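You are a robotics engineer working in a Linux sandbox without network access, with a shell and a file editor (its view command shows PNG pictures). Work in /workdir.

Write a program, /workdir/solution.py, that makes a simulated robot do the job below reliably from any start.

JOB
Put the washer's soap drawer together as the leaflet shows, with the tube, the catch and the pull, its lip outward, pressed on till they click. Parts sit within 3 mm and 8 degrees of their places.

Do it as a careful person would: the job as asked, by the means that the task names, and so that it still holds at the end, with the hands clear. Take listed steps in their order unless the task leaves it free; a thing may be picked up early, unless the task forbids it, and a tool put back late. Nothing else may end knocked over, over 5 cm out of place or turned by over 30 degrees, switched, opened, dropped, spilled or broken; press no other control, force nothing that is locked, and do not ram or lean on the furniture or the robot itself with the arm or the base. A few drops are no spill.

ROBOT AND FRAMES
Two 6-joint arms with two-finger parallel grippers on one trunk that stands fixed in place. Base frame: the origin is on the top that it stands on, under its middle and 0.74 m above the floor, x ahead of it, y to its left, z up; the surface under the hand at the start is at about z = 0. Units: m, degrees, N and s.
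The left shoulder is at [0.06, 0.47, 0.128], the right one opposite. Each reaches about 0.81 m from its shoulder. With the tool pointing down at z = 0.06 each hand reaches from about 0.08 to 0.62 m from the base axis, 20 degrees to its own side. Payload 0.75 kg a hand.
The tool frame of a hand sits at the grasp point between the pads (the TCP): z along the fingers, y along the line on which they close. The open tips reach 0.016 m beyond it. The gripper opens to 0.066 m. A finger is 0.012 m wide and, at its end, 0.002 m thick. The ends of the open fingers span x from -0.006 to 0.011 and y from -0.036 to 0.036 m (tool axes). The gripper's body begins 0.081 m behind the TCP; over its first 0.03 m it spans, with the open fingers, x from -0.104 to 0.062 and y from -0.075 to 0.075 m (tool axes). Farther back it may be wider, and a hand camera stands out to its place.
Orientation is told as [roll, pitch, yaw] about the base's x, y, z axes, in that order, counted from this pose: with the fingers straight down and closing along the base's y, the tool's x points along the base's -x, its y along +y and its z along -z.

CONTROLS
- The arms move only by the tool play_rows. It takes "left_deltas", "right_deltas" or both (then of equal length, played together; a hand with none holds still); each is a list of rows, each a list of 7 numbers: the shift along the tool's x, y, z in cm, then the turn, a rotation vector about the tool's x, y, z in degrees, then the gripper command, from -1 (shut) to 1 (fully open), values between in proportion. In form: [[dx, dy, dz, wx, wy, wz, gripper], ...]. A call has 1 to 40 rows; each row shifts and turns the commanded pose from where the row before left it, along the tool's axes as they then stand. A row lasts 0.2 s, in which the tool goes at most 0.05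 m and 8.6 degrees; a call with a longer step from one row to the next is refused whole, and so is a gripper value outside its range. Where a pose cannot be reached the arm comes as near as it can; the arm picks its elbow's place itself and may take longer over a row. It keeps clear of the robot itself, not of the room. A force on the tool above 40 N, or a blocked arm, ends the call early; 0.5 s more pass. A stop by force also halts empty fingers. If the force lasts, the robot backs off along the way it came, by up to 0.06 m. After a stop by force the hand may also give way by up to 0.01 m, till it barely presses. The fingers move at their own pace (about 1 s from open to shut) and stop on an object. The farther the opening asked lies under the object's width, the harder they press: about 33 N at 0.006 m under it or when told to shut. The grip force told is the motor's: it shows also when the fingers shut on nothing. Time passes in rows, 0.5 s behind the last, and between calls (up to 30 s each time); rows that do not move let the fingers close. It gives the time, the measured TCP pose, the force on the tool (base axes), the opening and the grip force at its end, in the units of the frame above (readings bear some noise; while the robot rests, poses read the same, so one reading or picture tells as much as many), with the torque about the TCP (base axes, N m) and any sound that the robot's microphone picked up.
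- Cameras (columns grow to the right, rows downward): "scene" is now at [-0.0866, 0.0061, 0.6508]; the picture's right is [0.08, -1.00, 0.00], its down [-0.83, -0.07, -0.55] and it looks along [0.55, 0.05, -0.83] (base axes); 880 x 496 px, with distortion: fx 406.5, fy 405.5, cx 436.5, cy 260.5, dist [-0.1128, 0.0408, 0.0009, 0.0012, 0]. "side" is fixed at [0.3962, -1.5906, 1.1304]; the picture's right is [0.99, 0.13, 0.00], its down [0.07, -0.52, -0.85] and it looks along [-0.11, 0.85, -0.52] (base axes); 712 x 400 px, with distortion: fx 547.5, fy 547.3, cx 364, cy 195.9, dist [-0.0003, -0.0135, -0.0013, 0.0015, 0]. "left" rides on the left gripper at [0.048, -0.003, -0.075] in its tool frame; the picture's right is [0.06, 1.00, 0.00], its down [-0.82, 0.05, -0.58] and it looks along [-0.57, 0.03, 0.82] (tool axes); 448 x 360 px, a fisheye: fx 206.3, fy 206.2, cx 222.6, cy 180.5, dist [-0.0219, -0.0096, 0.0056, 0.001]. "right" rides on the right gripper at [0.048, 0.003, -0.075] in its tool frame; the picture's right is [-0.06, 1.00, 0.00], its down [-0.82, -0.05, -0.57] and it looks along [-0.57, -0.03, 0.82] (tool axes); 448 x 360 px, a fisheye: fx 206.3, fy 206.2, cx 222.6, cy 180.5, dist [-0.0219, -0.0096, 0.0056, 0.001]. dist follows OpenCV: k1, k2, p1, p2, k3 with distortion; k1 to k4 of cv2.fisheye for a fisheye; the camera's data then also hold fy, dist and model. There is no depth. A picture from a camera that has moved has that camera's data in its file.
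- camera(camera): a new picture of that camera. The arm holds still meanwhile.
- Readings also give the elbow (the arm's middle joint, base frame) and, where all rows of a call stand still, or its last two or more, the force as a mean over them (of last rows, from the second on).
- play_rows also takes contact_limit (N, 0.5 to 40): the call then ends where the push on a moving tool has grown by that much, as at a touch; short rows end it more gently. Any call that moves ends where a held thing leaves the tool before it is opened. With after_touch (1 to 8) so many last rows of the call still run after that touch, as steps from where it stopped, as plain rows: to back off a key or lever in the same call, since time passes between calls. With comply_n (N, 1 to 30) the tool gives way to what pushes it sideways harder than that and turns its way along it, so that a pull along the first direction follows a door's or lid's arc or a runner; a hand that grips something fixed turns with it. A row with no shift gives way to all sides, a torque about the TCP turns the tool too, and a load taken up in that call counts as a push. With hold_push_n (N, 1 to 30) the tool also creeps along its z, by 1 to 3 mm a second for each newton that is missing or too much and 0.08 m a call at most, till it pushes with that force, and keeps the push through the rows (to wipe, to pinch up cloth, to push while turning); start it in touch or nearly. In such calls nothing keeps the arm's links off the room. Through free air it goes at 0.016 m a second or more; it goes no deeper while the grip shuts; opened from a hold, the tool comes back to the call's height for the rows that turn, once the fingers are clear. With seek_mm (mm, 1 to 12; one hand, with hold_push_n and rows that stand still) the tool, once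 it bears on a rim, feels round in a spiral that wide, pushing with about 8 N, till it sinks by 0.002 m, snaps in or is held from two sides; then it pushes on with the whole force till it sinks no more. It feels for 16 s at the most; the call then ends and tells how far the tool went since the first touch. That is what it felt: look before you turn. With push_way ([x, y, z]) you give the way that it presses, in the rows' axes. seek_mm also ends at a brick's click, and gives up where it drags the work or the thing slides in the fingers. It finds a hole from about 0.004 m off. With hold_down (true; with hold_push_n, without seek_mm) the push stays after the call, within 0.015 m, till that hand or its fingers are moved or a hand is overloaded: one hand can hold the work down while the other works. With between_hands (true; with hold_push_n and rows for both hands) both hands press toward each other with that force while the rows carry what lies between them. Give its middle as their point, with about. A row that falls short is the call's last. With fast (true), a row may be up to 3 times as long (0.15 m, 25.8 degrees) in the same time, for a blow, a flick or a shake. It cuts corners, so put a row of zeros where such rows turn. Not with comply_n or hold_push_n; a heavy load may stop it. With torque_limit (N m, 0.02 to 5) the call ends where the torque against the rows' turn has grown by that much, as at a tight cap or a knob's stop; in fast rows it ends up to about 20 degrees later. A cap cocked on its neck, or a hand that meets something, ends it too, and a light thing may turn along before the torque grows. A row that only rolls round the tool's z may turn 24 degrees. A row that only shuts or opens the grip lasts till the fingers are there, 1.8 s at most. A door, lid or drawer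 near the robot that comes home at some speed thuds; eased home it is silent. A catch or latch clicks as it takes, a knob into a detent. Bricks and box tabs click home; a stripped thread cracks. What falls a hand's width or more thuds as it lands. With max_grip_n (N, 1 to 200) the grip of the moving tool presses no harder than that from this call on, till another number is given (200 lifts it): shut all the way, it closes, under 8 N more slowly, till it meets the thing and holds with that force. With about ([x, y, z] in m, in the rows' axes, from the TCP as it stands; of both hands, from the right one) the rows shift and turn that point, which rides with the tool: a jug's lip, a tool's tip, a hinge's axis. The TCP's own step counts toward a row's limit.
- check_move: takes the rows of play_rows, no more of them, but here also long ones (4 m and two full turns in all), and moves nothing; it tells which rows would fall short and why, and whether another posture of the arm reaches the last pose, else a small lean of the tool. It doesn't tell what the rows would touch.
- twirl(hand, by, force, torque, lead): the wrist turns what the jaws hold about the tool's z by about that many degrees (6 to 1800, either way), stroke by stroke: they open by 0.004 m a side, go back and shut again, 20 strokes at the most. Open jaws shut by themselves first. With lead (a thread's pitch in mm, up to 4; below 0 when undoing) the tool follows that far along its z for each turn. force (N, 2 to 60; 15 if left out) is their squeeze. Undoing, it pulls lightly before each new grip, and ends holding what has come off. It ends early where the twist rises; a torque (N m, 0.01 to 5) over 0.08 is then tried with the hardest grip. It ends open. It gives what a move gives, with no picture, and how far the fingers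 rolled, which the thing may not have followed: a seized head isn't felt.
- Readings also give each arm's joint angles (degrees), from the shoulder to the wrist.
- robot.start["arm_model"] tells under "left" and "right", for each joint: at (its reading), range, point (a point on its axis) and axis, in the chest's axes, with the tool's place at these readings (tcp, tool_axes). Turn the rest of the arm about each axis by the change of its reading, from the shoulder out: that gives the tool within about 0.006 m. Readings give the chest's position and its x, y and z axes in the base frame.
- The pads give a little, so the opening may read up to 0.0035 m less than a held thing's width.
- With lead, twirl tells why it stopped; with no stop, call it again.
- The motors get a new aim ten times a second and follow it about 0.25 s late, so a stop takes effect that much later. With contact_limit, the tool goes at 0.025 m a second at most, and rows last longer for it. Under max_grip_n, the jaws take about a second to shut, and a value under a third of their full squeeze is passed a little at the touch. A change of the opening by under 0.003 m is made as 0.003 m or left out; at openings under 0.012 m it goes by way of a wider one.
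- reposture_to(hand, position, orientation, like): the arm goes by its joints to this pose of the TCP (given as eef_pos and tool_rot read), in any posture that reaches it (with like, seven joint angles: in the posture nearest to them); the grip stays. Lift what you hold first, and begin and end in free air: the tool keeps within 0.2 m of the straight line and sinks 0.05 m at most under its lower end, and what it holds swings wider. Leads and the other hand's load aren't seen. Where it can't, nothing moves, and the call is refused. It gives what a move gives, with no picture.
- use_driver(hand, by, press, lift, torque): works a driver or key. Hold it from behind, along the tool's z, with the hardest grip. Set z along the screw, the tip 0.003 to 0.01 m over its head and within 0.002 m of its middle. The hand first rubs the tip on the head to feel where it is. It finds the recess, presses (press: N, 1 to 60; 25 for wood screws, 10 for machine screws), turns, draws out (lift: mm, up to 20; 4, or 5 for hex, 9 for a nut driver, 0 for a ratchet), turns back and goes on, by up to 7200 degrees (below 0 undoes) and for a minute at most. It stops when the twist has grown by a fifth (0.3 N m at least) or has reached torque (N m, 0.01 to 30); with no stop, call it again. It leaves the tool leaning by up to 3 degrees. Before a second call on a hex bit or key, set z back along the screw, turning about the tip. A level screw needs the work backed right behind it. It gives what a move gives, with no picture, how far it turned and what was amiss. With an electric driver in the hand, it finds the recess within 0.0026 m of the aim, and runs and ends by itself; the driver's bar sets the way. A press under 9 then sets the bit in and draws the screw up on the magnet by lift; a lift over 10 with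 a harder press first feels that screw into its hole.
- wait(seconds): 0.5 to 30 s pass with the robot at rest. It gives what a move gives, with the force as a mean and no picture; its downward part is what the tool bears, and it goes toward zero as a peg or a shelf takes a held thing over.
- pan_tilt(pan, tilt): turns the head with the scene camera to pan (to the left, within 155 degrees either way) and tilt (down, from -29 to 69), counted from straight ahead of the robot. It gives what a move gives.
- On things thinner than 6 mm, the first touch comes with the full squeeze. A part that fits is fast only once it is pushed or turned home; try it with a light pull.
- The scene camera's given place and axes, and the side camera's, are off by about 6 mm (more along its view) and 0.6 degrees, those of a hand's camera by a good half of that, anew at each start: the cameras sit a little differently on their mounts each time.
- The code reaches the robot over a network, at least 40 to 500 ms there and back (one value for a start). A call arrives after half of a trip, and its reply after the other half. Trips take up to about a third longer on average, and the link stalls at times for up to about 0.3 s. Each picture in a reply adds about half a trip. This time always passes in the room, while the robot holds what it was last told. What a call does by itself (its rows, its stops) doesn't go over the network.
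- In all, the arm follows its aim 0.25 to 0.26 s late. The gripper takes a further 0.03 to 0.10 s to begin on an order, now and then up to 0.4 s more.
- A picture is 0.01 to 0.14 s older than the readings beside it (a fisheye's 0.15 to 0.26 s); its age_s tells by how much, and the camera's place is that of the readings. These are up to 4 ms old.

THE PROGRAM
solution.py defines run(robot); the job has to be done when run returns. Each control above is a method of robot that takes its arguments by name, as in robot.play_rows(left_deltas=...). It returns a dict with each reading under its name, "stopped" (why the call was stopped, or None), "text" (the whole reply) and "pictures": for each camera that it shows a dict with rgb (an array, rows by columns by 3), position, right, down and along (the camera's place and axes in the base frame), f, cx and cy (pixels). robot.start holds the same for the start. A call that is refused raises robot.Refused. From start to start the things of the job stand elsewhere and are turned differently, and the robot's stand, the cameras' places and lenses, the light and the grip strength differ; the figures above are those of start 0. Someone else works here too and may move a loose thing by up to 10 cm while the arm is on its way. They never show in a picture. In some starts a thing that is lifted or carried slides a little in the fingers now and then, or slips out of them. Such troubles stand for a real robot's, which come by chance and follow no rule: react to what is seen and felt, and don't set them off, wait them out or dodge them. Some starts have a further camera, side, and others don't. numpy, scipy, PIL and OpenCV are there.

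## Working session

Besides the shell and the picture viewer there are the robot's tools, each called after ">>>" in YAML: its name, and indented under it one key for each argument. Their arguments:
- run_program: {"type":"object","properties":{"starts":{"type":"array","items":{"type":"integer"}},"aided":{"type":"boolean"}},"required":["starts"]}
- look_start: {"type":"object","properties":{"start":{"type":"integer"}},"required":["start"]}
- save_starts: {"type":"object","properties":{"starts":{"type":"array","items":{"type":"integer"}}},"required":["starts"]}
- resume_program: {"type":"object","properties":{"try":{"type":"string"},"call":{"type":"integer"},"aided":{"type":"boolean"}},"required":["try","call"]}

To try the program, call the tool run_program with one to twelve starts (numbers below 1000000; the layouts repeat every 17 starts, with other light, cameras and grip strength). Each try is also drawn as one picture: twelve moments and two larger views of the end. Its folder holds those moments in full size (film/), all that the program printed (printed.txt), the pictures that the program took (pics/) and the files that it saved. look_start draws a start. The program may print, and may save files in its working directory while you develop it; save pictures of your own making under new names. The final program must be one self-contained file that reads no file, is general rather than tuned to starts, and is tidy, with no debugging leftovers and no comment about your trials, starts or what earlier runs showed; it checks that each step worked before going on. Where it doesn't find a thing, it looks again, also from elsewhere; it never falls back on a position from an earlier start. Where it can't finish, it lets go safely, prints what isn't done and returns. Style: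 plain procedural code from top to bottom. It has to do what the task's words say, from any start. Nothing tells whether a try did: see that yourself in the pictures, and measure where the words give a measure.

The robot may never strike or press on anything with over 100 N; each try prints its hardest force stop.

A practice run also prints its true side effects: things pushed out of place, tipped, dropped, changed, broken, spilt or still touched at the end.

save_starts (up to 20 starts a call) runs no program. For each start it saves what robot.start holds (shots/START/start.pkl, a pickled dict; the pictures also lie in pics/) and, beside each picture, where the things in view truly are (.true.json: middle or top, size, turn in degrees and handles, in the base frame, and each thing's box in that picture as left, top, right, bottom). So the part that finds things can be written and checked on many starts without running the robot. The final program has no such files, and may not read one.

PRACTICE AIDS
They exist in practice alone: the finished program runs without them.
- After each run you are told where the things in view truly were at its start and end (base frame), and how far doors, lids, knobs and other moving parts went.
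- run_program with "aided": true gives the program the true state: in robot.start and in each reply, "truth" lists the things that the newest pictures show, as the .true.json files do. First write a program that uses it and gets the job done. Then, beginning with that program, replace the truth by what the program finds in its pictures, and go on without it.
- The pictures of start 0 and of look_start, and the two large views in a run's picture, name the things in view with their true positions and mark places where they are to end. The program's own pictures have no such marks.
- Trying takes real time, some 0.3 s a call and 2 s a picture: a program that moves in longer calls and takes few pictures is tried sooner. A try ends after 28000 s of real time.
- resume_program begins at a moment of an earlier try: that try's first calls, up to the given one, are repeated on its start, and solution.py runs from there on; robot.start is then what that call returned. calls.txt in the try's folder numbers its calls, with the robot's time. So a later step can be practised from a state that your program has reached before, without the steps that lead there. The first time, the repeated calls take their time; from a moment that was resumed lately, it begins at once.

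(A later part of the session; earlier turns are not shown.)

```bash
cd /workdir && cat build.sh; head -40 dev/plan.py; cat dev/endcheck.py
```

```text
#!/bin/bash
# build.sh [final]
cd /workdir
if [ "$1" = final ]; then cat src/[a-y]_*.py | grep -v '#DBG' | sed 's/#FINAL //' | python -c "import sys;print(sys.stdin.read().rstrip())" > solution.py; else cat src/[a-z]_*.py > solution.py; fi
python -c "import ast;ast.parse(open('solution.py').read())" && wc -l solution.py
exec(open('/workdir/dev/lib.py').read())
def note(*a): pass
def setup(k):
    st=pickle.load(open(f'/workdir/shots/{k}/start.pkl','rb')); wake_up(SimpleNamespace(start=st))
    T={}
    for f in glob.glob(f'/workdir/shots/{k}/pics/*.true.json'):
        for t in json.load(open(f))['things']: T[t['name']]=t
    for n in TN:
        if TN[n] in T: job.places[n]=true_pose(n,T[TN[n]])
    if 'holder' not in job.places:
        g,d=job.places['gate'],job.places['divider']; job.places['holder']=shift(*((g+d)[:2,3]/2))@turn('z',heading(g))
    for a in job.arms.values(): a.calibrated=True
log=[]
def see_rest(name): job.seen.add(name)
def go_and_look(arm,pose):
    if pose is None: raise Setback('no look')
    log.append(f'look{apply(pose,arm.mount[:3,3])[2]*1000:.0f}')
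def sight(*a): pass
def tell_way_round(name):
    if upward(name,job.places[name])[2]<0: job.places[name]=other_way_round(name,job.places[name])
    if name in TWO_ENDED:
        look_down_on(name); job.places[name]=other_way_round(name,job.places[name])
    else: log.append('sides'+str([round(l.cost*1000) for s in (1,-1) for l in look_at_side(name,s,*((0.13,12) if name=='pull' else (0.14,35)))]))
    job.known.add(name)
def slide_body(p):
    d,a=gap(job.places['body'],p.end); log.append(f'SLIDE{p.arm.name[0]}({d*100:.0f},{a:.0f})'); move_body(p.end)
def move_part(name,p):
    if p is None: raise Setback('no way')
    log.append(f"{upward(name,job.places[name])[2]:.0f}>{upward(name,p.end)[2]:.0f}{p.arm.name[0]}{p.cost:.1f}"); job.places[name]=p.end
def pick(arm,name,grip): arm.n=name; arm.g=grip
def put_in(arm,angle):
    name=arm.n; end=seat_of(name)@turn('z',angle)@arm.g.pose
    log.append(f"{name}:{arm.name[0]}g{arm.g.cost:.0f}s{strain(arm,job.places[name]@arm.g.pose):.0f}/{strain(arm,end):.0f}|"); job.places[name]=seat_of(name)@turn('z',angle); job.fitted.append(name); job.done.add(name); return True
if __name__=='__main__':
  for k in (map(int,sys.argv[1:]) if sys.argv[1:] else range(17)):
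    setup(k); log.clear(); t=time.time(); b0=job.places['body']
    try:
        for _ in range(50):
            todo=[n for n in PARTS if n not in job.done]
            if not todo: break
# rows: start | body x y yaw | then x y z yaw (mm) for cap cover gate divider cup front catch pull
import sys, numpy as np
SE=dict(cap=(0,38,33.8,1),cover=(0,-45.3,46.5,180),gate=(-50.4,35,31.8,180),divider=(50.4,-20,31.8,180),cup=(50.4,52.3,30.9,90),front=(0,-87.4,31.5,360),catch=(0,88.5,43.9,180),pull=(0,-90,62.8,360))
for l in sys.stdin:
    v=[float(x) for x in l.split()]
    if not v: continue
    b,a=np.array(v[1:3]),np.radians(v[3]); R=np.array([[np.cos(a),np.sin(a)],[-np.sin(a),np.cos(a)]]); o=[]
    for k,(n,s) in enumerate(SE.items()):
        p=v[4+4*k:8+4*k]; q=R@(np.array(p[:2])-b)+[0,4.65]
        o.append((np.linalg.norm([*(q-s[:2]),p[2]-s[2]]),abs((p[3]-v[3]+s[3]/2)%s[3]-s[3]/2),n))
    print(int(v[0]),'worst off %.1f mm (%s), worst turn %.0f deg'%(max(o)[0],max(o)[2],max(x[1] for x in o)))
```

```bash
cd /workdir && grep "VERDICT pull" runs/02[2-9]*/notes.txt runs/03*/notes.txt | grep -v " 1.00" | cut -c1-100; grep -n "VERDICT" src/*.py; ./build.sh; (time python dev/plan.py 0 3 7 12 16) 2>&1 | tail -12
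```

```text
runs/027_start69/notes.txt:[575 947s] VERDICT pull None
runs/027_start70/notes.txt:[520 1005s] VERDICT pull None
runs/027_start71/notes.txt:[716 1142s] VERDICT pull None
runs/027_start72/notes.txt:[481 760s] VERDICT pull None
runs/027_start73/notes.txt:[626 1213s] VERDICT pull None
runs/027_start74/notes.txt:[572 1082s] VERDICT pull None
runs/027_start75/notes.txt:[683 1336s] VERDICT pull None
runs/027_start78/notes.txt:[680 1419s] VERDICT pull None
runs/027_start81/notes.txt:[578 1029s] VERDICT pull None
runs/027_start83/notes.txt:[561 1002s] VERDICT pull None
runs/027_start84/notes.txt:[725 1181s] VERDICT pull None
runs/030_start4/notes.txt:[241 510s] VERDICT pull -0.20
runs/030_start4/notes.txt:[305 651s] VERDICT pull 0.10
runs/030_start4/notes.txt:[319 709s] VERDICT pull -0.10
runs/030_start4/notes.txt:[333 770s] VERDICT pull 0.20
runs/030_start4/notes.txt:[347 832s] VERDICT pull -0.10
runs/030_start4/notes.txt:[361 892s] VERDICT pull -0.10
runs/030_start4/notes.txt:[375 954s] VERDICT pull -0.20
runs/031_start85/notes.txt:[596 1052s] VERDICT pull None
runs/031_start86/notes.txt:[504 874s] VERDICT pull None
runs/031_start87/notes.txt:[499 919s] VERDICT pull None
runs/031_start88/notes.txt:[490 873s] VERDICT pull None
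runs/031_start89/notes.txt:[496 972s] VERDICT pull None
runs/031_start90/notes.txt:[602 1004s] VERDICT pull None
runs/031_start91/notes.txt:[601 1142s] VERDICT pull None
runs/031_start92/notes.txt:[641 1197s] VERDICT pull None
runs/031_start93/notes.txt:[580 936s] VERDICT pull None
runs/031_start94/notes.txt:[538 995s] VERDICT pull None
runs/031_start95/notes.txt:[658 1257s] VERDICT pull None
runs/031_start96/notes.txt:[510 916s] VERDICT pull None
src/z_debug.py:52:    v = truly_reversed(name, job.places[name]); note('VERDICT', name, v)
2165 solution.py
0 5s SLIDEl(3,15) 0>-1r3.7 look108 -1>0r0.9 0>1r1.0 tube:rg0s0/0| cap:rg0s0/0| cover:lg2s3/0| gate:lg0s0/0| divider:lg0s0/0| SLIDEl(5,15) cup:rg0s0/0| 0>0r1.3 0>1r2.0 look108 -1>0r2.0 0>1r1.0 catch:rg0s0/0| sides[30, 30] front:lg0s1/0| sides[1, 1] pull:lg0s0/0|
3 6s 0>1r2.2 look108 -1>0r1.0 0>1r1.3 tube:rg0s0/0| cap:rg0s0/0| cover:rg0s0/0| SLIDEr(8,15) gate:lg0s0/0| divider:lg0s0/0| cup:rg1s0/0| 0>1r1.0 look108 -1>0r1.6 0>1r1.0 catch:rg0s0/0| sides[30, 30] SLIDEl(7,45) SLIDEl(2,15) front:lg0s0/1| sides[1, 1] pull:rg0s5/0|
7 5s SLIDEl(8,15) 0>-1r1.5 look108 -1>0r1.1 0>1r1.0 tube:rg0s0/0| cap:rg0s0/0| cover:rg0s0/0| gate:lg0s0/0| divider:lg0s0/0| SLIDEl(3,15) cup:rg0s0/0| 0>0r0.1 0>-1r2.4 look108 -1>0r1.6 0>1r1.0 catch:rg1s0/0| sides[30, 30] front:lg0s0/0| sides[13, 13] pull:lg0s1/0|
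12 6s SLIDEl(5,45) 0>0r0.1 0>-1r1.1 look108 -1>0r1.3 0>1r1.3 tube:rg0s0/0| cap:rg0s0/0| SLIDEl(8,15) cover:rg0s0/0| SLIDEr(6,15) gate:lg0s0/0| divider:lg0s0/0| cup:rg1s1/0| 0>-1r0.9 look108 -1>0r1.6 0>1r1.1 catch:rg0s0/0| sides[30, 30] front:lg0s0/0| sides[1, 1] pull:lg0s0/0|
16 5s 0>-1r1.6 look108 -1>0r1.5 0>1r1.1 tube:rg0s0/0| cap:rg0s0/0| cover:rg0s0/0| SLIDEr(5,0) gate:lg0s0/0| SLIDEr(2,30) divider:lg0s0/0| cup:rg0s0/0| 0>1r1.7 look108 -1>0r1.7 0>1r0.9 catch:rg0s0/0| sides[30, 30] front:lg0s0/4| sides[13, 1] pull:lg0s0/0|

real	0m28.358s
user	0m28.375s
sys	0m0.108s
```

```bash
cd /workdir && (time timeout 500 python dev/ev2.py 'cap') 2>&1 | tail -20
```

```text
11 cap 0.88 tilt 0 z 24 table 0.92 lean 0.00 flips [0.88 0.69 0.69 0.88] seat [0.12 0.11 0.02] spot [-1. -1. -4.] 1s
14 cap 0.73 tilt 1 z 34 table 0.67 lean 0.63 flips [0.63 0.44 0.45 0.63] seat [0.73 0.73 0.73] spot [ 3. -9. 18.] 4s
15 cap 0.97 tilt 94 z 11 table 1.04 lean 0.00 flips [0.97 0.78 0.78 0.97] seat [ 0.07 -0.35  0.02] spot [-0. -1.  5.] 1s
16 cap 0.89 tilt 1 z 21 table 0.92 lean 0.00 flips [0.89 0.7  0.7  0.88] seat [0.15 0.14 0.12] spot [-2.  0. -1.] 1s
21 cap 0.90 tilt 0 z 20 table 0.93 lean 0.00 flips [0.9  0.7  0.71 0.89] seat [0.05 0.05 0.23] spot [-1. -1. -1.] 1s
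22 cap 1.06 tilt 89 z 11 table 1.10 lean 0.00 flips [1.06 0.84 0.83 1.06] seat [ 0.17 -0.22  0.24] spot [-1. -2.  4.] 1s
7 cap 1.04 tilt 89 z 11 table 1.08 lean 0.00 flips [1.04 0.77 0.77 1.04] seat [ 0.12 -0.13  0.15] spot [-2. -1.  4.] 1s
9 cap 0.91 tilt 0 z 22 table 0.95 lean 0.00 flips [0.91 0.72 0.72 0.9 ] seat [ 0.19 -0.28  0.13] spot [-0.  0.  5.] 1s

real	0m6.621s
user	0m10.948s
sys	0m1.029s
```

```bash
cd /workdir && ./build.sh final && cp solution.py dev/solution_032.py
```

```text
2039 solution.py
```

>>> run_program:
  starts: [97,98,99,100,101,102,103,104,105,106,107,108]

```text
start 97: the program ran to its end; ended at 1196 s after 725 calls; force stops 0; side effects: none; picture: runs/032_start97/film.png
truly, at the start (base frame, m): soap drawer body middle [0.3, 0.067, 0.022], turned -95.0 degrees; siphon cap middle [0.178, -0.264, 0.022], turned 57.0 degrees; softener cover middle [0.401, -0.129, 0.012], turned 26.0 degrees; liquid gate middle [0.355, 0.265, 0.033], turned -126.0 degrees; soak divider middle [0.399, 0.234, 0.033], turned -126.0 degrees; bleach cup middle [0.12, -0.006, 0.027], turned 47.0 degrees; drawer front middle [0.131, 0.203, 0.032], turned -89.0 degrees; siphon tube middle [0.271, -0.099, 0.008], turned 56.0 degrees; release catch middle [0.257, -0.207, 0.008], turned 89.0 degrees; drawer pull middle [0.391, 0.409, 0.007], turned 137.0 degrees; divider holder middle [0.377, 0.249, 0.011], turned -126.0 degrees; soap drawer leaflet middle [0.6, 0.002, 0.133], turned -86.0 degrees
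truly, at the end (base frame, m): soap drawer body middle [0.281, 0.055, 0.022], turned 176.0 degrees; siphon cap middle [0.279, 0.022, 0.034], turned 23.0 degrees; softener cover middle [0.285, 0.103, 0.047], turned -4.0 degrees; liquid gate middle [0.329, 0.021, 0.032], turned 177.0 degrees; soak divider middle [0.233, 0.082, 0.032], turned 177.0 degrees; bleach cup middle [0.228, 0.01, 0.031], turned -4.0 degrees; drawer front middle [0.286, 0.146, 0.032], turned 177.0 degrees; siphon tube middle [0.279, 0.021, 0.024], turned -37.0 degrees; release catch middle [0.276, -0.029, 0.044], turned -3.0 degrees; drawer pull middle [0.286, 0.149, 0.063], turned 177.0 degrees; divider holder middle [0.376, 0.25, 0.011], turned -125.0 degrees
The drawer is together.

start 98: the program ran to its end; ended at 1334 s after 701 calls; force stops 0; side effects: none; picture: runs/032_start98/film.png
truly, at the start (base frame, m): soap drawer body middle [0.261, 0.001, 0.022], turned -91.0 degrees; siphon cap middle [0.277, -0.122, 0.022], turned 90.0 degrees; softener cover middle [0.267, -0.348, 0.012], turned 153.0 degrees; liquid gate middle [0.325, 0.177, 0.033], turned -71.0 degrees; soak divider middle [0.376, 0.195, 0.033], turned -71.0 degrees; bleach cup middle [0.354, -0.29, 0.027], turned 147.0 degrees; drawer front middle [0.19, 0.247, 0.032], turned -61.0 degrees; siphon tube middle [0.106, -0.149, 0.008], turned 24.0 degrees; release catch middle [0.091, -0.056, 0.008], turned -89.0 degrees; drawer pull middle [0.329, 0.393, 0.007], turned 37.0 degrees; divider holder middle [0.351, 0.186, 0.011], turned -71.0 degrees; soap drawer leaflet middle [0.579, -0.012, 0.133], turned -78.0 degrees
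truly, at the end (base frame, m): soap drawer body middle [0.284, -0.035, 0.022], turned -92.0 degrees; siphon cap middle [0.316, -0.036, 0.034], turned 69.0 degrees; softener cover middle [0.235, -0.033, 0.047], turned 88.0 degrees; liquid gate middle [0.316, 0.014, 0.032], turned -92.0 degrees; soak divider middle [0.257, -0.084, 0.032], turned -92.0 degrees; bleach cup middle [0.329, -0.087, 0.031], turned 178.0 degrees; drawer front middle [0.192, -0.031, 0.032], turned -92.0 degrees; siphon tube middle [0.317, -0.036, 0.024], turned -91.0 degrees; release catch middle [0.367, -0.038, 0.044], turned -92.0 degrees; drawer pull middle [0.189, -0.03, 0.063], turned -92.0 degrees; divider holder middle [0.347, 0.185, 0.011], turned -72.0 degrees
Setback with the tube: the sightings of the body disagree
Setback with the front: stopped in row 7 (left hand): the held thing left the tool; the commanded pose is now the measured one
The drawer is together.

start 99: the program ran to its end; ended at 1035 s after 594 calls; force stops 0; side effects: none; picture: runs/032_start99/film.png
truly, at the start (base frame, m): soap drawer body middle [0.29, 0.039, 0.022], turned 81.0 degrees; siphon cap middle [0.079, -0.15, 0.022], turned 5.0 degrees; softener cover middle [0.407, -0.202, 0.012], turned 105.0 degrees; liquid gate middle [0.248, 0.181, 0.033], turned -85.0 degrees; soak divider middle [0.302, 0.186, 0.033], turned -85.0 degrees; bleach cup middle [0.289, -0.134, 0.027], turned -74.0 degrees; drawer front middle [0.186, 0.277, 0.032], turned -80.0 degrees; siphon tube middle [0.253, -0.262, 0.008], turned 122.0 degrees; release catch middle [0.21, -0.199, 0.008], turned 138.0 degrees; drawer pull middle [0.122, 0.16, 0.007], turned -174.0 degrees; divider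 holder middle [0.275, 0.184, 0.011], turned -85.0 degrees; soap drawer leaflet middle [0.584, -0.051, 0.133], turned -93.0 degrees
truly, at the end (base frame, m): soap drawer body middle [0.215, 0.009, 0.022], turned 96.0 degrees; siphon cap middle [0.182, 0.005, 0.034], turned -1.0 degrees; softener cover middle [0.264, 0.015, 0.047], turned 96.0 degrees; liquid gate middle [0.191, -0.044, 0.032], turned -84.0 degrees; soak divider middle [0.234, 0.061, 0.032], turned -84.0 degrees; bleach cup middle [0.163, 0.054, 0.031], turned -84.0 degrees; drawer front middle [0.307, 0.019, 0.032], turned 96.0 degrees; release catch middle [0.132, 0.0, 0.044], turned -84.0 degrees; drawer pull middle [0.31, 0.019, 0.063], turned 96.0 degrees; divider holder middle [0.274, 0.184, 0.011], turned -85.0 degrees
The drawer is together.

start 100: the program ran to its end; ended at 961 s after 591 calls; force stops 0; side effects: none; picture: runs/032_start100/film.png
truly, at the start (base frame, m): soap drawer body middle [0.26, -0.006, 0.022], turned 86.0 degrees; siphon cap middle [0.043, -0.095, 0.022], turned -35.0 degrees; softener cover middle [0.196, -0.315, 0.012], turned 26.0 degrees; liquid gate middle [0.316, 0.181, 0.033], turned -112.0 degrees; soak divider middle [0.366, 0.161, 0.033], turned -112.0 degrees; bleach cup middle [0.25, -0.171, 0.027], turned 78.0 degrees; drawer front middle [0.125, 0.09, 0.032], turned -94.0 degrees; siphon tube middle [0.281, -0.248, 0.008], turned 174.0 degrees; release catch middle [0.176, -0.172, 0.008], turned 41.0 degrees; drawer pull middle [0.4, 0.299, 0.007], turned -29.0 degrees; divider holder middle [0.341, 0.171, 0.011], turned -112.0 degrees; soap drawer leaflet middle [0.563, -0.051, 0.133], turned -95.0 degrees
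truly, at the end (base frame, m): soap drawer body middle [0.245, 0.028, 0.022], turned 86.0 degrees; siphon cap middle [0.212, 0.031, 0.034], turned -65.0 degrees; softener cover middle [0.294, 0.025, 0.047], turned 86.0 degrees; liquid gate middle [0.211, -0.02, 0.032], turned -94.0 degrees; soak divider middle [0.273, 0.076, 0.032], turned -94.0 degrees; bleach cup middle [0.201, 0.082, 0.031], turned 86.0 degrees; drawer front middle [0.337, 0.022, 0.032], turned 86.0 degrees; release catch middle [0.162, 0.034, 0.044], turned 86.0 degrees; drawer pull middle [0.34, 0.022, 0.063], turned 86.0 degrees; divider holder middle [0.339, 0.172, 0.011], turned -113.0 degrees
The drawer is together.

start 101: the program ran to its end; ended at 944 s after 546 calls; force stops 0; side effects: none; picture: runs/032_start101/film.png
truly, at the start (base frame, m): soap drawer body middle [0.276, -0.081, 0.022], turned -104.0 degrees; siphon cap middle [0.276, -0.255, 0.022], turned -114.0 degrees; softener cover middle [0.341, -0.36, 0.012], turned -48.0 degrees; liquid gate middle [0.34, 0.131, 0.033], turned -86.0 degrees; soak divider middle [0.394, 0.135, 0.033], turned -86.0 degrees; bleach cup middle [0.362, -0.272, 0.027], turned -150.0 degrees; drawer front middle [0.211, 0.133, 0.032], turned -52.0 degrees; siphon tube middle [0.218, -0.253, 0.008], turned -42.0 degrees; release catch middle [0.296, -0.486, 0.008], turned 43.0 degrees; drawer pull middle [0.381, 0.292, 0.007], turned -124.0 degrees; divider holder middle [0.367, 0.133, 0.011], turned -86.0 degrees; soap drawer leaflet middle [0.58, -0.016, 0.133], turned -81.0 degrees
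truly, at the end (base frame, m): soap drawer body middle [0.217, -0.052, 0.022], turned -135.0 degrees; siphon cap middle [0.241, -0.075, 0.034], turned -128.0 degrees; softener cover middle [0.182, -0.018, 0.047], turned -135.0 degrees; liquid gate middle [0.273, -0.038, 0.032], turned -135.0 degrees; soak divider middle [0.164, -0.071, 0.032], turned -135.0 degrees; bleach cup middle [0.215, -0.122, 0.031], turned -134.0 degrees; drawer front middle [0.151, 0.012, 0.032], turned -135.0 degrees; siphon tube middle [0.24, -0.076, 0.024], turned 108.0 degrees; release catch middle [0.276, -0.111, 0.044], turned 46.0 degrees; drawer pull middle [0.149, 0.014, 0.063], turned -134.0 degrees; divider holder middle [0.366, 0.133, 0.011], turned -86.0 degrees
The drawer is together.

start 102: the program ran to its end; ended at 1092 s after 646 calls; force stops 0; side effects: none; picture: runs/032_start102/film.png
truly, at the start (base frame, m): soap drawer body middle [0.274, 0.077, 0.022], turned 94.0 degrees; siphon cap middle [0.365, -0.229, 0.022], turned 48.0 degrees; softener cover middle [0.112, 0.013, 0.012], turned 8.0 degrees; liquid gate middle [0.349, 0.26, 0.033], turned -122.0 degrees; soak divider middle [0.395, 0.231, 0.033], turned -122.0 degrees; bleach cup middle [0.081, -0.255, 0.027], turned 88.0 degrees; drawer front middle [0.205, 0.278, 0.032], turned -76.0 degrees; siphon tube middle [0.426, -0.038, 0.008], turned 58.0 degrees; release catch middle [0.292, -0.064, 0.008], turned -63.0 degrees; drawer pull middle [0.378, 0.441, 0.007], turned -127.0 degrees; soap drawer leaflet middle [0.589, 0.029, 0.133], turned -94.0 degrees; divider holder middle [0.372, 0.246, 0.011], turned -122.0 degrees
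truly, at the end (base frame, m): soap drawer body middle [0.216, 0.032, 0.022], turned 126.0 degrees; siphon cap middle [0.189, 0.012, 0.034], turned 87.0 degrees; softener cover middle [0.255, 0.062, 0.047], turned -54.0 degrees; liquid gate middle [0.221, -0.026, 0.032], turned -54.0 degrees; soak divider middle [0.206, 0.087, 0.032], turned -53.0 degrees; bleach cup middle [0.149, 0.044, 0.031], turned 126.0 degrees; drawer front middle [0.29, 0.086, 0.032], turned 126.0 degrees; siphon tube middle [0.189, 0.012, 0.024], turned 122.0 degrees; release catch middle [0.149, -0.017, 0.044], turned -54.0 degrees; drawer pull middle [0.292, 0.088, 0.063], turned 126.0 degrees; divider holder middle [0.369, 0.247, 0.011], turned -122.0 degrees
The drawer is together.

start 103: the program ran to its end; ended at 1424 s after 810 calls; force stops 0; side effects: none; picture: runs/032_start103/film.png
truly, at the start (base frame, m): soap drawer body middle [0.19, -0.012, 0.022], turned -162.0 degrees; siphon cap middle [0.344, -0.016, 0.022], turned -70.0 degrees; softener cover middle [0.327, -0.279, 0.012], turned -85.0 degrees; liquid gate middle [0.341, 0.205, 0.033], turned -118.0 degrees; soak divider middle [0.388, 0.18, 0.033], turned -118.0 degrees; bleach cup middle [0.454, -0.027, 0.027], turned 0.0 degrees; drawer front middle [0.256, 0.292, 0.032], turned -107.0 degrees; siphon tube middle [0.335, 0.077, 0.008], turned 62.0 degrees; release catch middle [0.397, -0.196, 0.008], turned -37.0 degrees; drawer pull middle [0.135, 0.242, 0.007], turned -112.0 degrees; divider holder middle [0.365, 0.193, 0.011], turned -118.0 degrees; soap drawer leaflet middle [0.607, -0.01, 0.133], turned -88.0 degrees
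truly, at the end (base frame, m): soap drawer body middle [0.215, -0.073, 0.022], turned -161.0 degrees; siphon cap middle [0.226, -0.105, 0.034], turned -49.0 degrees; softener cover middle [0.199, -0.027, 0.047], turned 19.0 degrees; liquid gate middle [0.272, -0.086, 0.032], turned -161.0 degrees; soak divider middle [0.16, -0.066, 0.032], turned -160.0 degrees; bleach cup middle [0.183, -0.135, 0.031], turned 109.0 degrees; drawer front middle [0.185, 0.013, 0.032], turned -161.0 degrees; siphon tube middle [0.226, -0.104, 0.024], turned 15.0 degrees; release catch middle [0.243, -0.152, 0.044], turned -161.0 degrees; drawer pull middle [0.184, 0.016, 0.063], turned -160.0 degrees; divider holder middle [0.364, 0.193, 0.011], turned -118.0 degrees
Setback with the pull: stopped in row 7 (left hand): the held thing left the tool; the commanded pose is now the measured one
Setback with the pull: there is no way to get at the pull
Setback with the pull: the fingers missed the pull
The drawer is together.

start 104: the program ran to its end; ended at 1062 s after 570 calls; force stops 0; side effects: none; picture: runs/032_start104/film.png
truly, at the start (base frame, m): soap drawer body middle [0.341, 0.064, 0.022], turned -68.0 degrees; siphon cap middle [0.325, -0.342, 0.022], turned 159.0 degrees; softener cover middle [0.128, -0.019, 0.012], turned -40.0 degrees; liquid gate middle [0.292, 0.238, 0.033], turned -85.0 degrees; soak divider middle [0.345, 0.243, 0.033], turned -85.0 degrees; bleach cup middle [0.296, -0.09, 0.027], turned 24.0 degrees; drawer front middle [0.107, 0.201, 0.032], turned -83.0 degrees; siphon tube middle [0.215, -0.105, 0.008], turned -130.0 degrees; release catch middle [0.047, -0.193, 0.008], turned 79.0 degrees; drawer pull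 middle [0.441, 0.239, 0.007], turned 114.0 degrees; divider holder middle [0.319, 0.241, 0.011], turned -85.0 degrees; soap drawer leaflet middle [0.614, 0.034, 0.133], turned -84.0 degrees
truly, at the end (base frame, m): soap drawer body middle [0.242, -0.027, 0.022], turned -80.0 degrees; siphon cap middle [0.275, -0.02, 0.034], turned -166.0 degrees; softener cover middle [0.194, -0.036, 0.047], turned -80.0 degrees; liquid gate middle [0.263, 0.028, 0.032], turned -80.0 degrees; soak divider middle [0.226, -0.08, 0.032], turned -80.0 degrees; bleach cup middle [0.298, -0.068, 0.031], turned 10.0 degrees; drawer front middle [0.151, -0.043, 0.032], turned -80.0 degrees; release catch middle [0.324, -0.012, 0.044], turned 100.0 degrees; drawer pull middle [0.148, -0.044, 0.063], turned -80.0 degrees; divider holder middle [0.318, 0.241, 0.011], turned -84.0 degrees
Setback with the tube: the fingers missed the tube
The drawer is together.

start 105: the program ran to its end; ended at 954 s after 536 calls; force stops 0; side effects: none; picture: runs/032_start105/film.png
truly, at the start (base frame, m): soap drawer body middle [0.32, -0.039, 0.022], turned 91.0 degrees; siphon cap middle [0.33, -0.376, 0.022], turned -31.0 degrees; softener cover middle [0.382, -0.281, 0.012], turned -133.0 degrees; liquid gate middle [0.346, 0.13, 0.033], turned -99.0 degrees; soak divider middle [0.399, 0.121, 0.033], turned -99.0 degrees; bleach cup middle [0.219, -0.253, 0.027], turned 120.0 degrees; drawer front middle [0.232, 0.197, 0.032], turned -73.0 degrees; siphon tube middle [0.19, -0.171, 0.008], turned 144.0 degrees; release catch middle [0.47, -0.354, 0.008], turned 9.0 degrees; drawer pull middle [0.122, 0.069, 0.007], turned -92.0 degrees; divider holder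 middle [0.372, 0.126, 0.011], turned -99.0 degrees; soap drawer leaflet middle [0.587, -0.063, 0.133], turned -88.0 degrees
truly, at the end (base frame, m): soap drawer body middle [0.239, -0.055, 0.022], turned 150.0 degrees; siphon cap middle [0.221, -0.084, 0.034], turned 54.0 degrees; softener cover middle [0.263, -0.012, 0.047], turned -30.0 degrees; liquid gate middle [0.266, -0.106, 0.032], turned -30.0 degrees; soak divider middle [0.208, -0.009, 0.032], turned -30.0 degrees; bleach cup middle [0.172, -0.071, 0.031], turned -120.0 degrees; drawer front middle [0.285, 0.024, 0.032], turned 150.0 degrees; siphon tube middle [0.222, -0.084, 0.024], turned 150.0 degrees; release catch middle [0.196, -0.127, 0.044], turned 149.0 degrees; drawer pull middle [0.287, 0.027, 0.063], turned 150.0 degrees; divider holder middle [0.372, 0.126, 0.011], turned -99.0 degrees
The drawer is together.

start 106: the program ran to its end; ended at 892 s after 560 calls; force stops 0; side effects: none; picture: runs/032_start106/film.png
truly, at the start (base frame, m): soap drawer body middle [0.188, -0.068, 0.022], turned -61.0 degrees; siphon cap middle [0.342, 0.0, 0.022], turned -118.0 degrees; softener cover middle [0.121, -0.274, 0.012], turned 82.0 degrees; liquid gate middle [0.251, 0.137, 0.033], turned -85.0 degrees; soak divider middle [0.304, 0.142, 0.033], turned -85.0 degrees; bleach cup middle [0.417, -0.073, 0.027], turned -37.0 degrees; drawer front middle [0.183, 0.251, 0.032], turned -85.0 degrees; siphon tube middle [0.251, -0.223, 0.008], turned 40.0 degrees; release catch middle [0.374, -0.225, 0.008], turned 25.0 degrees; drawer pull middle [-0.021, 0.167, 0.007], turned 62.0 degrees; divider holder middle [0.278, 0.14, 0.011], turned -85.0 degrees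; soap drawer leaflet middle [0.578, -0.053, 0.133], turned -91.0 degrees
truly, at the end (base frame, m): soap drawer body middle [0.232, -0.023, 0.022], turned -105.0 degrees; siphon cap middle [0.264, -0.031, 0.034], turned 107.0 degrees; softener cover middle [0.185, -0.01, 0.047], turned -105.0 degrees; liquid gate middle [0.274, 0.018, 0.032], turned -105.0 degrees; soak divider middle [0.196, -0.065, 0.032], turned -105.0 degrees; bleach cup middle [0.265, -0.084, 0.031], turned -15.0 degrees; drawer front middle [0.144, 0.0, 0.032], turned -105.0 degrees; release catch middle [0.313, -0.044, 0.044], turned 76.0 degrees; drawer pull middle [0.141, 0.001, 0.063], turned -104.0 degrees; divider holder middle [0.276, 0.14, 0.011], turned -85.0 degrees
The drawer is together.

start 107: the program ran to its end; ended at 1153 s after 634 calls; force stops 0; side effects: none; picture: runs/032_start107/film.png
truly, at the start (base frame, m): soap drawer body middle [0.154, -0.039, 0.022], turned 93.0 degrees; siphon cap middle [0.053, -0.205, 0.022], turned 111.0 degrees; softener cover middle [0.271, -0.246, 0.012], turned -110.0 degrees; liquid gate middle [0.283, 0.039, 0.033], turned -90.0 degrees; soak divider middle [0.336, 0.039, 0.033], turned -90.0 degrees; bleach cup middle [0.392, -0.321, 0.027], turned -67.0 degrees; drawer front middle [0.059, 0.146, 0.032], turned -85.0 degrees; siphon tube middle [0.182, -0.226, 0.008], turned 109.0 degrees; release catch middle [0.04, -0.289, 0.008], turned -68.0 degrees; drawer pull middle [0.241, 0.275, 0.007], turned -117.0 degrees; soap drawer leaflet middle [0.5, 0.067, 0.133], turned -91.0 degrees
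truly, at the end (base frame, m): soap drawer body middle [0.153, -0.076, 0.022], turned 137.0 degrees; siphon cap middle [0.13, -0.099, 0.034], turned 90.0 degrees; softener cover middle [0.186, -0.039, 0.047], turned -43.0 degrees; liquid gate middle [0.169, -0.132, 0.032], turned -42.0 degrees; soak divider middle [0.133, -0.024, 0.032], turned -43.0 degrees; bleach cup middle [0.084, -0.076, 0.031], turned -43.0 degrees; drawer front middle [0.215, -0.008, 0.032], turned 137.0 degrees; siphon tube middle [0.13, -0.1, 0.024], turned 171.0 degrees; release catch middle [0.096, -0.137, 0.044], turned -42.0 degrees; drawer pull middle [0.217, -0.006, 0.063], turned 137.0 degrees
Setback with the pull: the pull is not where it was
The drawer is together.

start 108: the program ran to its end; ended at 1292 s after 617 calls; force stops 0; side effects: none; picture: runs/032_start108/film.png
truly, at the start (base frame, m): soap drawer body middle [0.28, 0.027, 0.022], turned -8.0 degrees; siphon cap middle [0.379, -0.219, 0.022], turned -172.0 degrees; softener cover middle [0.163, -0.236, 0.012], turned 179.0 degrees; liquid gate middle [0.341, 0.239, 0.033], turned -96.0 degrees; soak divider middle [0.394, 0.233, 0.033], turned -96.0 degrees; bleach cup middle [0.413, -0.305, 0.027], turned 14.0 degrees; drawer front middle [0.115, 0.171, 0.032], turned -115.0 degrees; siphon tube middle [0.278, -0.104, 0.008], turned 165.0 degrees; release catch middle [0.433, -0.122, 0.008], turned -89.0 degrees; drawer pull middle [0.236, 0.369, 0.007], turned 141.0 degrees; divider holder middle [0.367, 0.236, 0.011], turned -96.0 degrees; soap drawer leaflet middle [0.571, 0.154, 0.133], turned -102.0 degrees
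truly, at the end (base frame, m): soap drawer body middle [0.234, 0.057, 0.022], turned 37.0 degrees; siphon cap middle [0.214, 0.083, 0.034], turned -127.0 degrees; softener cover middle [0.264, 0.018, 0.047], turned -143.0 degrees; liquid gate middle [0.176, 0.05, 0.032], turned -143.0 degrees; soak divider middle [0.289, 0.068, 0.032], turned -143.0 degrees; bleach cup middle [0.245, 0.126, 0.031], turned 37.0 degrees; drawer front middle [0.29, -0.016, 0.032], turned 37.0 degrees; siphon tube middle [0.214, 0.084, 0.024], turned -98.0 degrees; release catch middle [0.183, 0.123, 0.044], turned -142.0 degrees; drawer pull middle [0.292, -0.018, 0.063], turned 37.0 degrees; divider holder middle [0.367, 0.237, 0.011], turned -96.0 degrees
The drawer is together.
```

```bash
cd /workdir && python dev/endcheck.py <<'EOF'
97 281 55 176  279 22 34 23  285 103 47 -4  329 21 32 177  233 82 32 177  228 10 31 -4  286 146 32 177  276 -29 44 -3  286 149 63 177
98 284 -35 -92  316 -36 34 69  235 -33 47 88  316 14 32 -92  257 -84 32 -92  329 -87 31 178  192 -31 32 -92  367 -38 44 -92  189 -30 63 -92
99 215 9 96  182 5 34 -1  264 15 47 96  191 -44 32 -84  234 61 32 -84  163 54 31 -84  307 19 32 96  132 0 44 -84  310 19 63 96
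100 245 28 86  212 31 34 -65  294 25 47 86  211 -20 32 -94  273 76 32 -94  201 82 31 86  337 22 32 86  162 34 44 86  340 22 63 86
101 217 -52 -135  241 -75 34 -128  182 -18 47 -135  273 -38 32 -135  164 -71 32 -135  215 -122 31 -134  151 12 32 -135  276 -111 44 46  149 14 63 -134
102 216 32 126  189 12 34 87  255 62 47 -54  221 -26 32 -54  206 87 32 -53  149 44 31 126  290 86 32 126  149 -17 44 -54  292 88 63 126
103 215 -73 -161  226 -105 34 -49  199 -27 47 19  272 -86 32 -161  160 -66 32 -160  183 -135 31 109  185 13 32 -161  243 -152 44 -161  184 16 63 -160
104 242 -27 -80  275 -20 34 -166  194 -36 47 -80  263 28 32 -80  226 -80 32 -80  298 -68 31 10  151 -43 32 -80  324 -12 44 100  148 -44 63 -80
105 239 -55 150  221 -84 34 54  263 -12 47 -30  266 -106 32 -30  208 -9 32 -30  172 -71 31 -120  285 24 32 150  196 -127 44 149  287 27 63 150
106 232 -23 -105  264 -31 34 107  185 -10 47 -105  274 18 32 -105  196 -65 32 -105  265 -84 31 -15  144 0 32 -105  313 -44 44 76  141 1 63 -104
107 153 -76 137  130 -99 34 90  186 -39 47 -43  169 -132 32 -42  133 -24 32 -43  84 -76 31 -43  215 -8 32 137  96 -137 44 -42  217 -6 63 137
108 234 57 37  214 83 34 -127  264 18 47 -143  176 50 32 -143  289 68 32 -143  245 126 31 37  290 -16 32 37  183 123 44 -142  292 -18 63 37
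EOF
ls runs/032_start103; for k in 97 98 99 100 101 102 103 104 105 106 107 108; do echo -n "$k: "; grep -c -i "snap" runs/032_start$k/calls.txt; done; head -5 runs/032_start103/calls.txt
```

```text
97 worst off 2.0 mm (cover), worst turn 1 deg
98 worst off 1.8 mm (pull), worst turn 0 deg
99 worst off 1.1 mm (cover), worst turn 0 deg
100 worst off 1.1 mm (cover), worst turn 0 deg
101 worst off 1.5 mm (front), worst turn 1 deg
102 worst off 1.6 mm (cover), worst turn 1 deg
103 worst off 1.4 mm (cover), worst turn 1 deg
104 worst off 1.3 mm (cover), worst turn 0 deg
105 worst off 1.6 mm (gate), worst turn 1 deg
106 worst off 1.3 mm (cover), worst turn 1 deg
107 worst off 1.4 mm (cap), worst turn 1 deg
108 worst off 1.2 mm (pull), worst turn 1 deg
calls.txt
film
film.png
pics
printed.txt
solution.py
97: 0
98: 0
99: 0
100: 0
101: 0
102: 0
103: 0
104: 0
105: 0
106: 0
107: 0
108: 0
1 3.2 s play_rows
2 6.3 s play_rows
3 7.5 s pan_tilt
4 7.7 s camera
5 15.1 s play_rows
```

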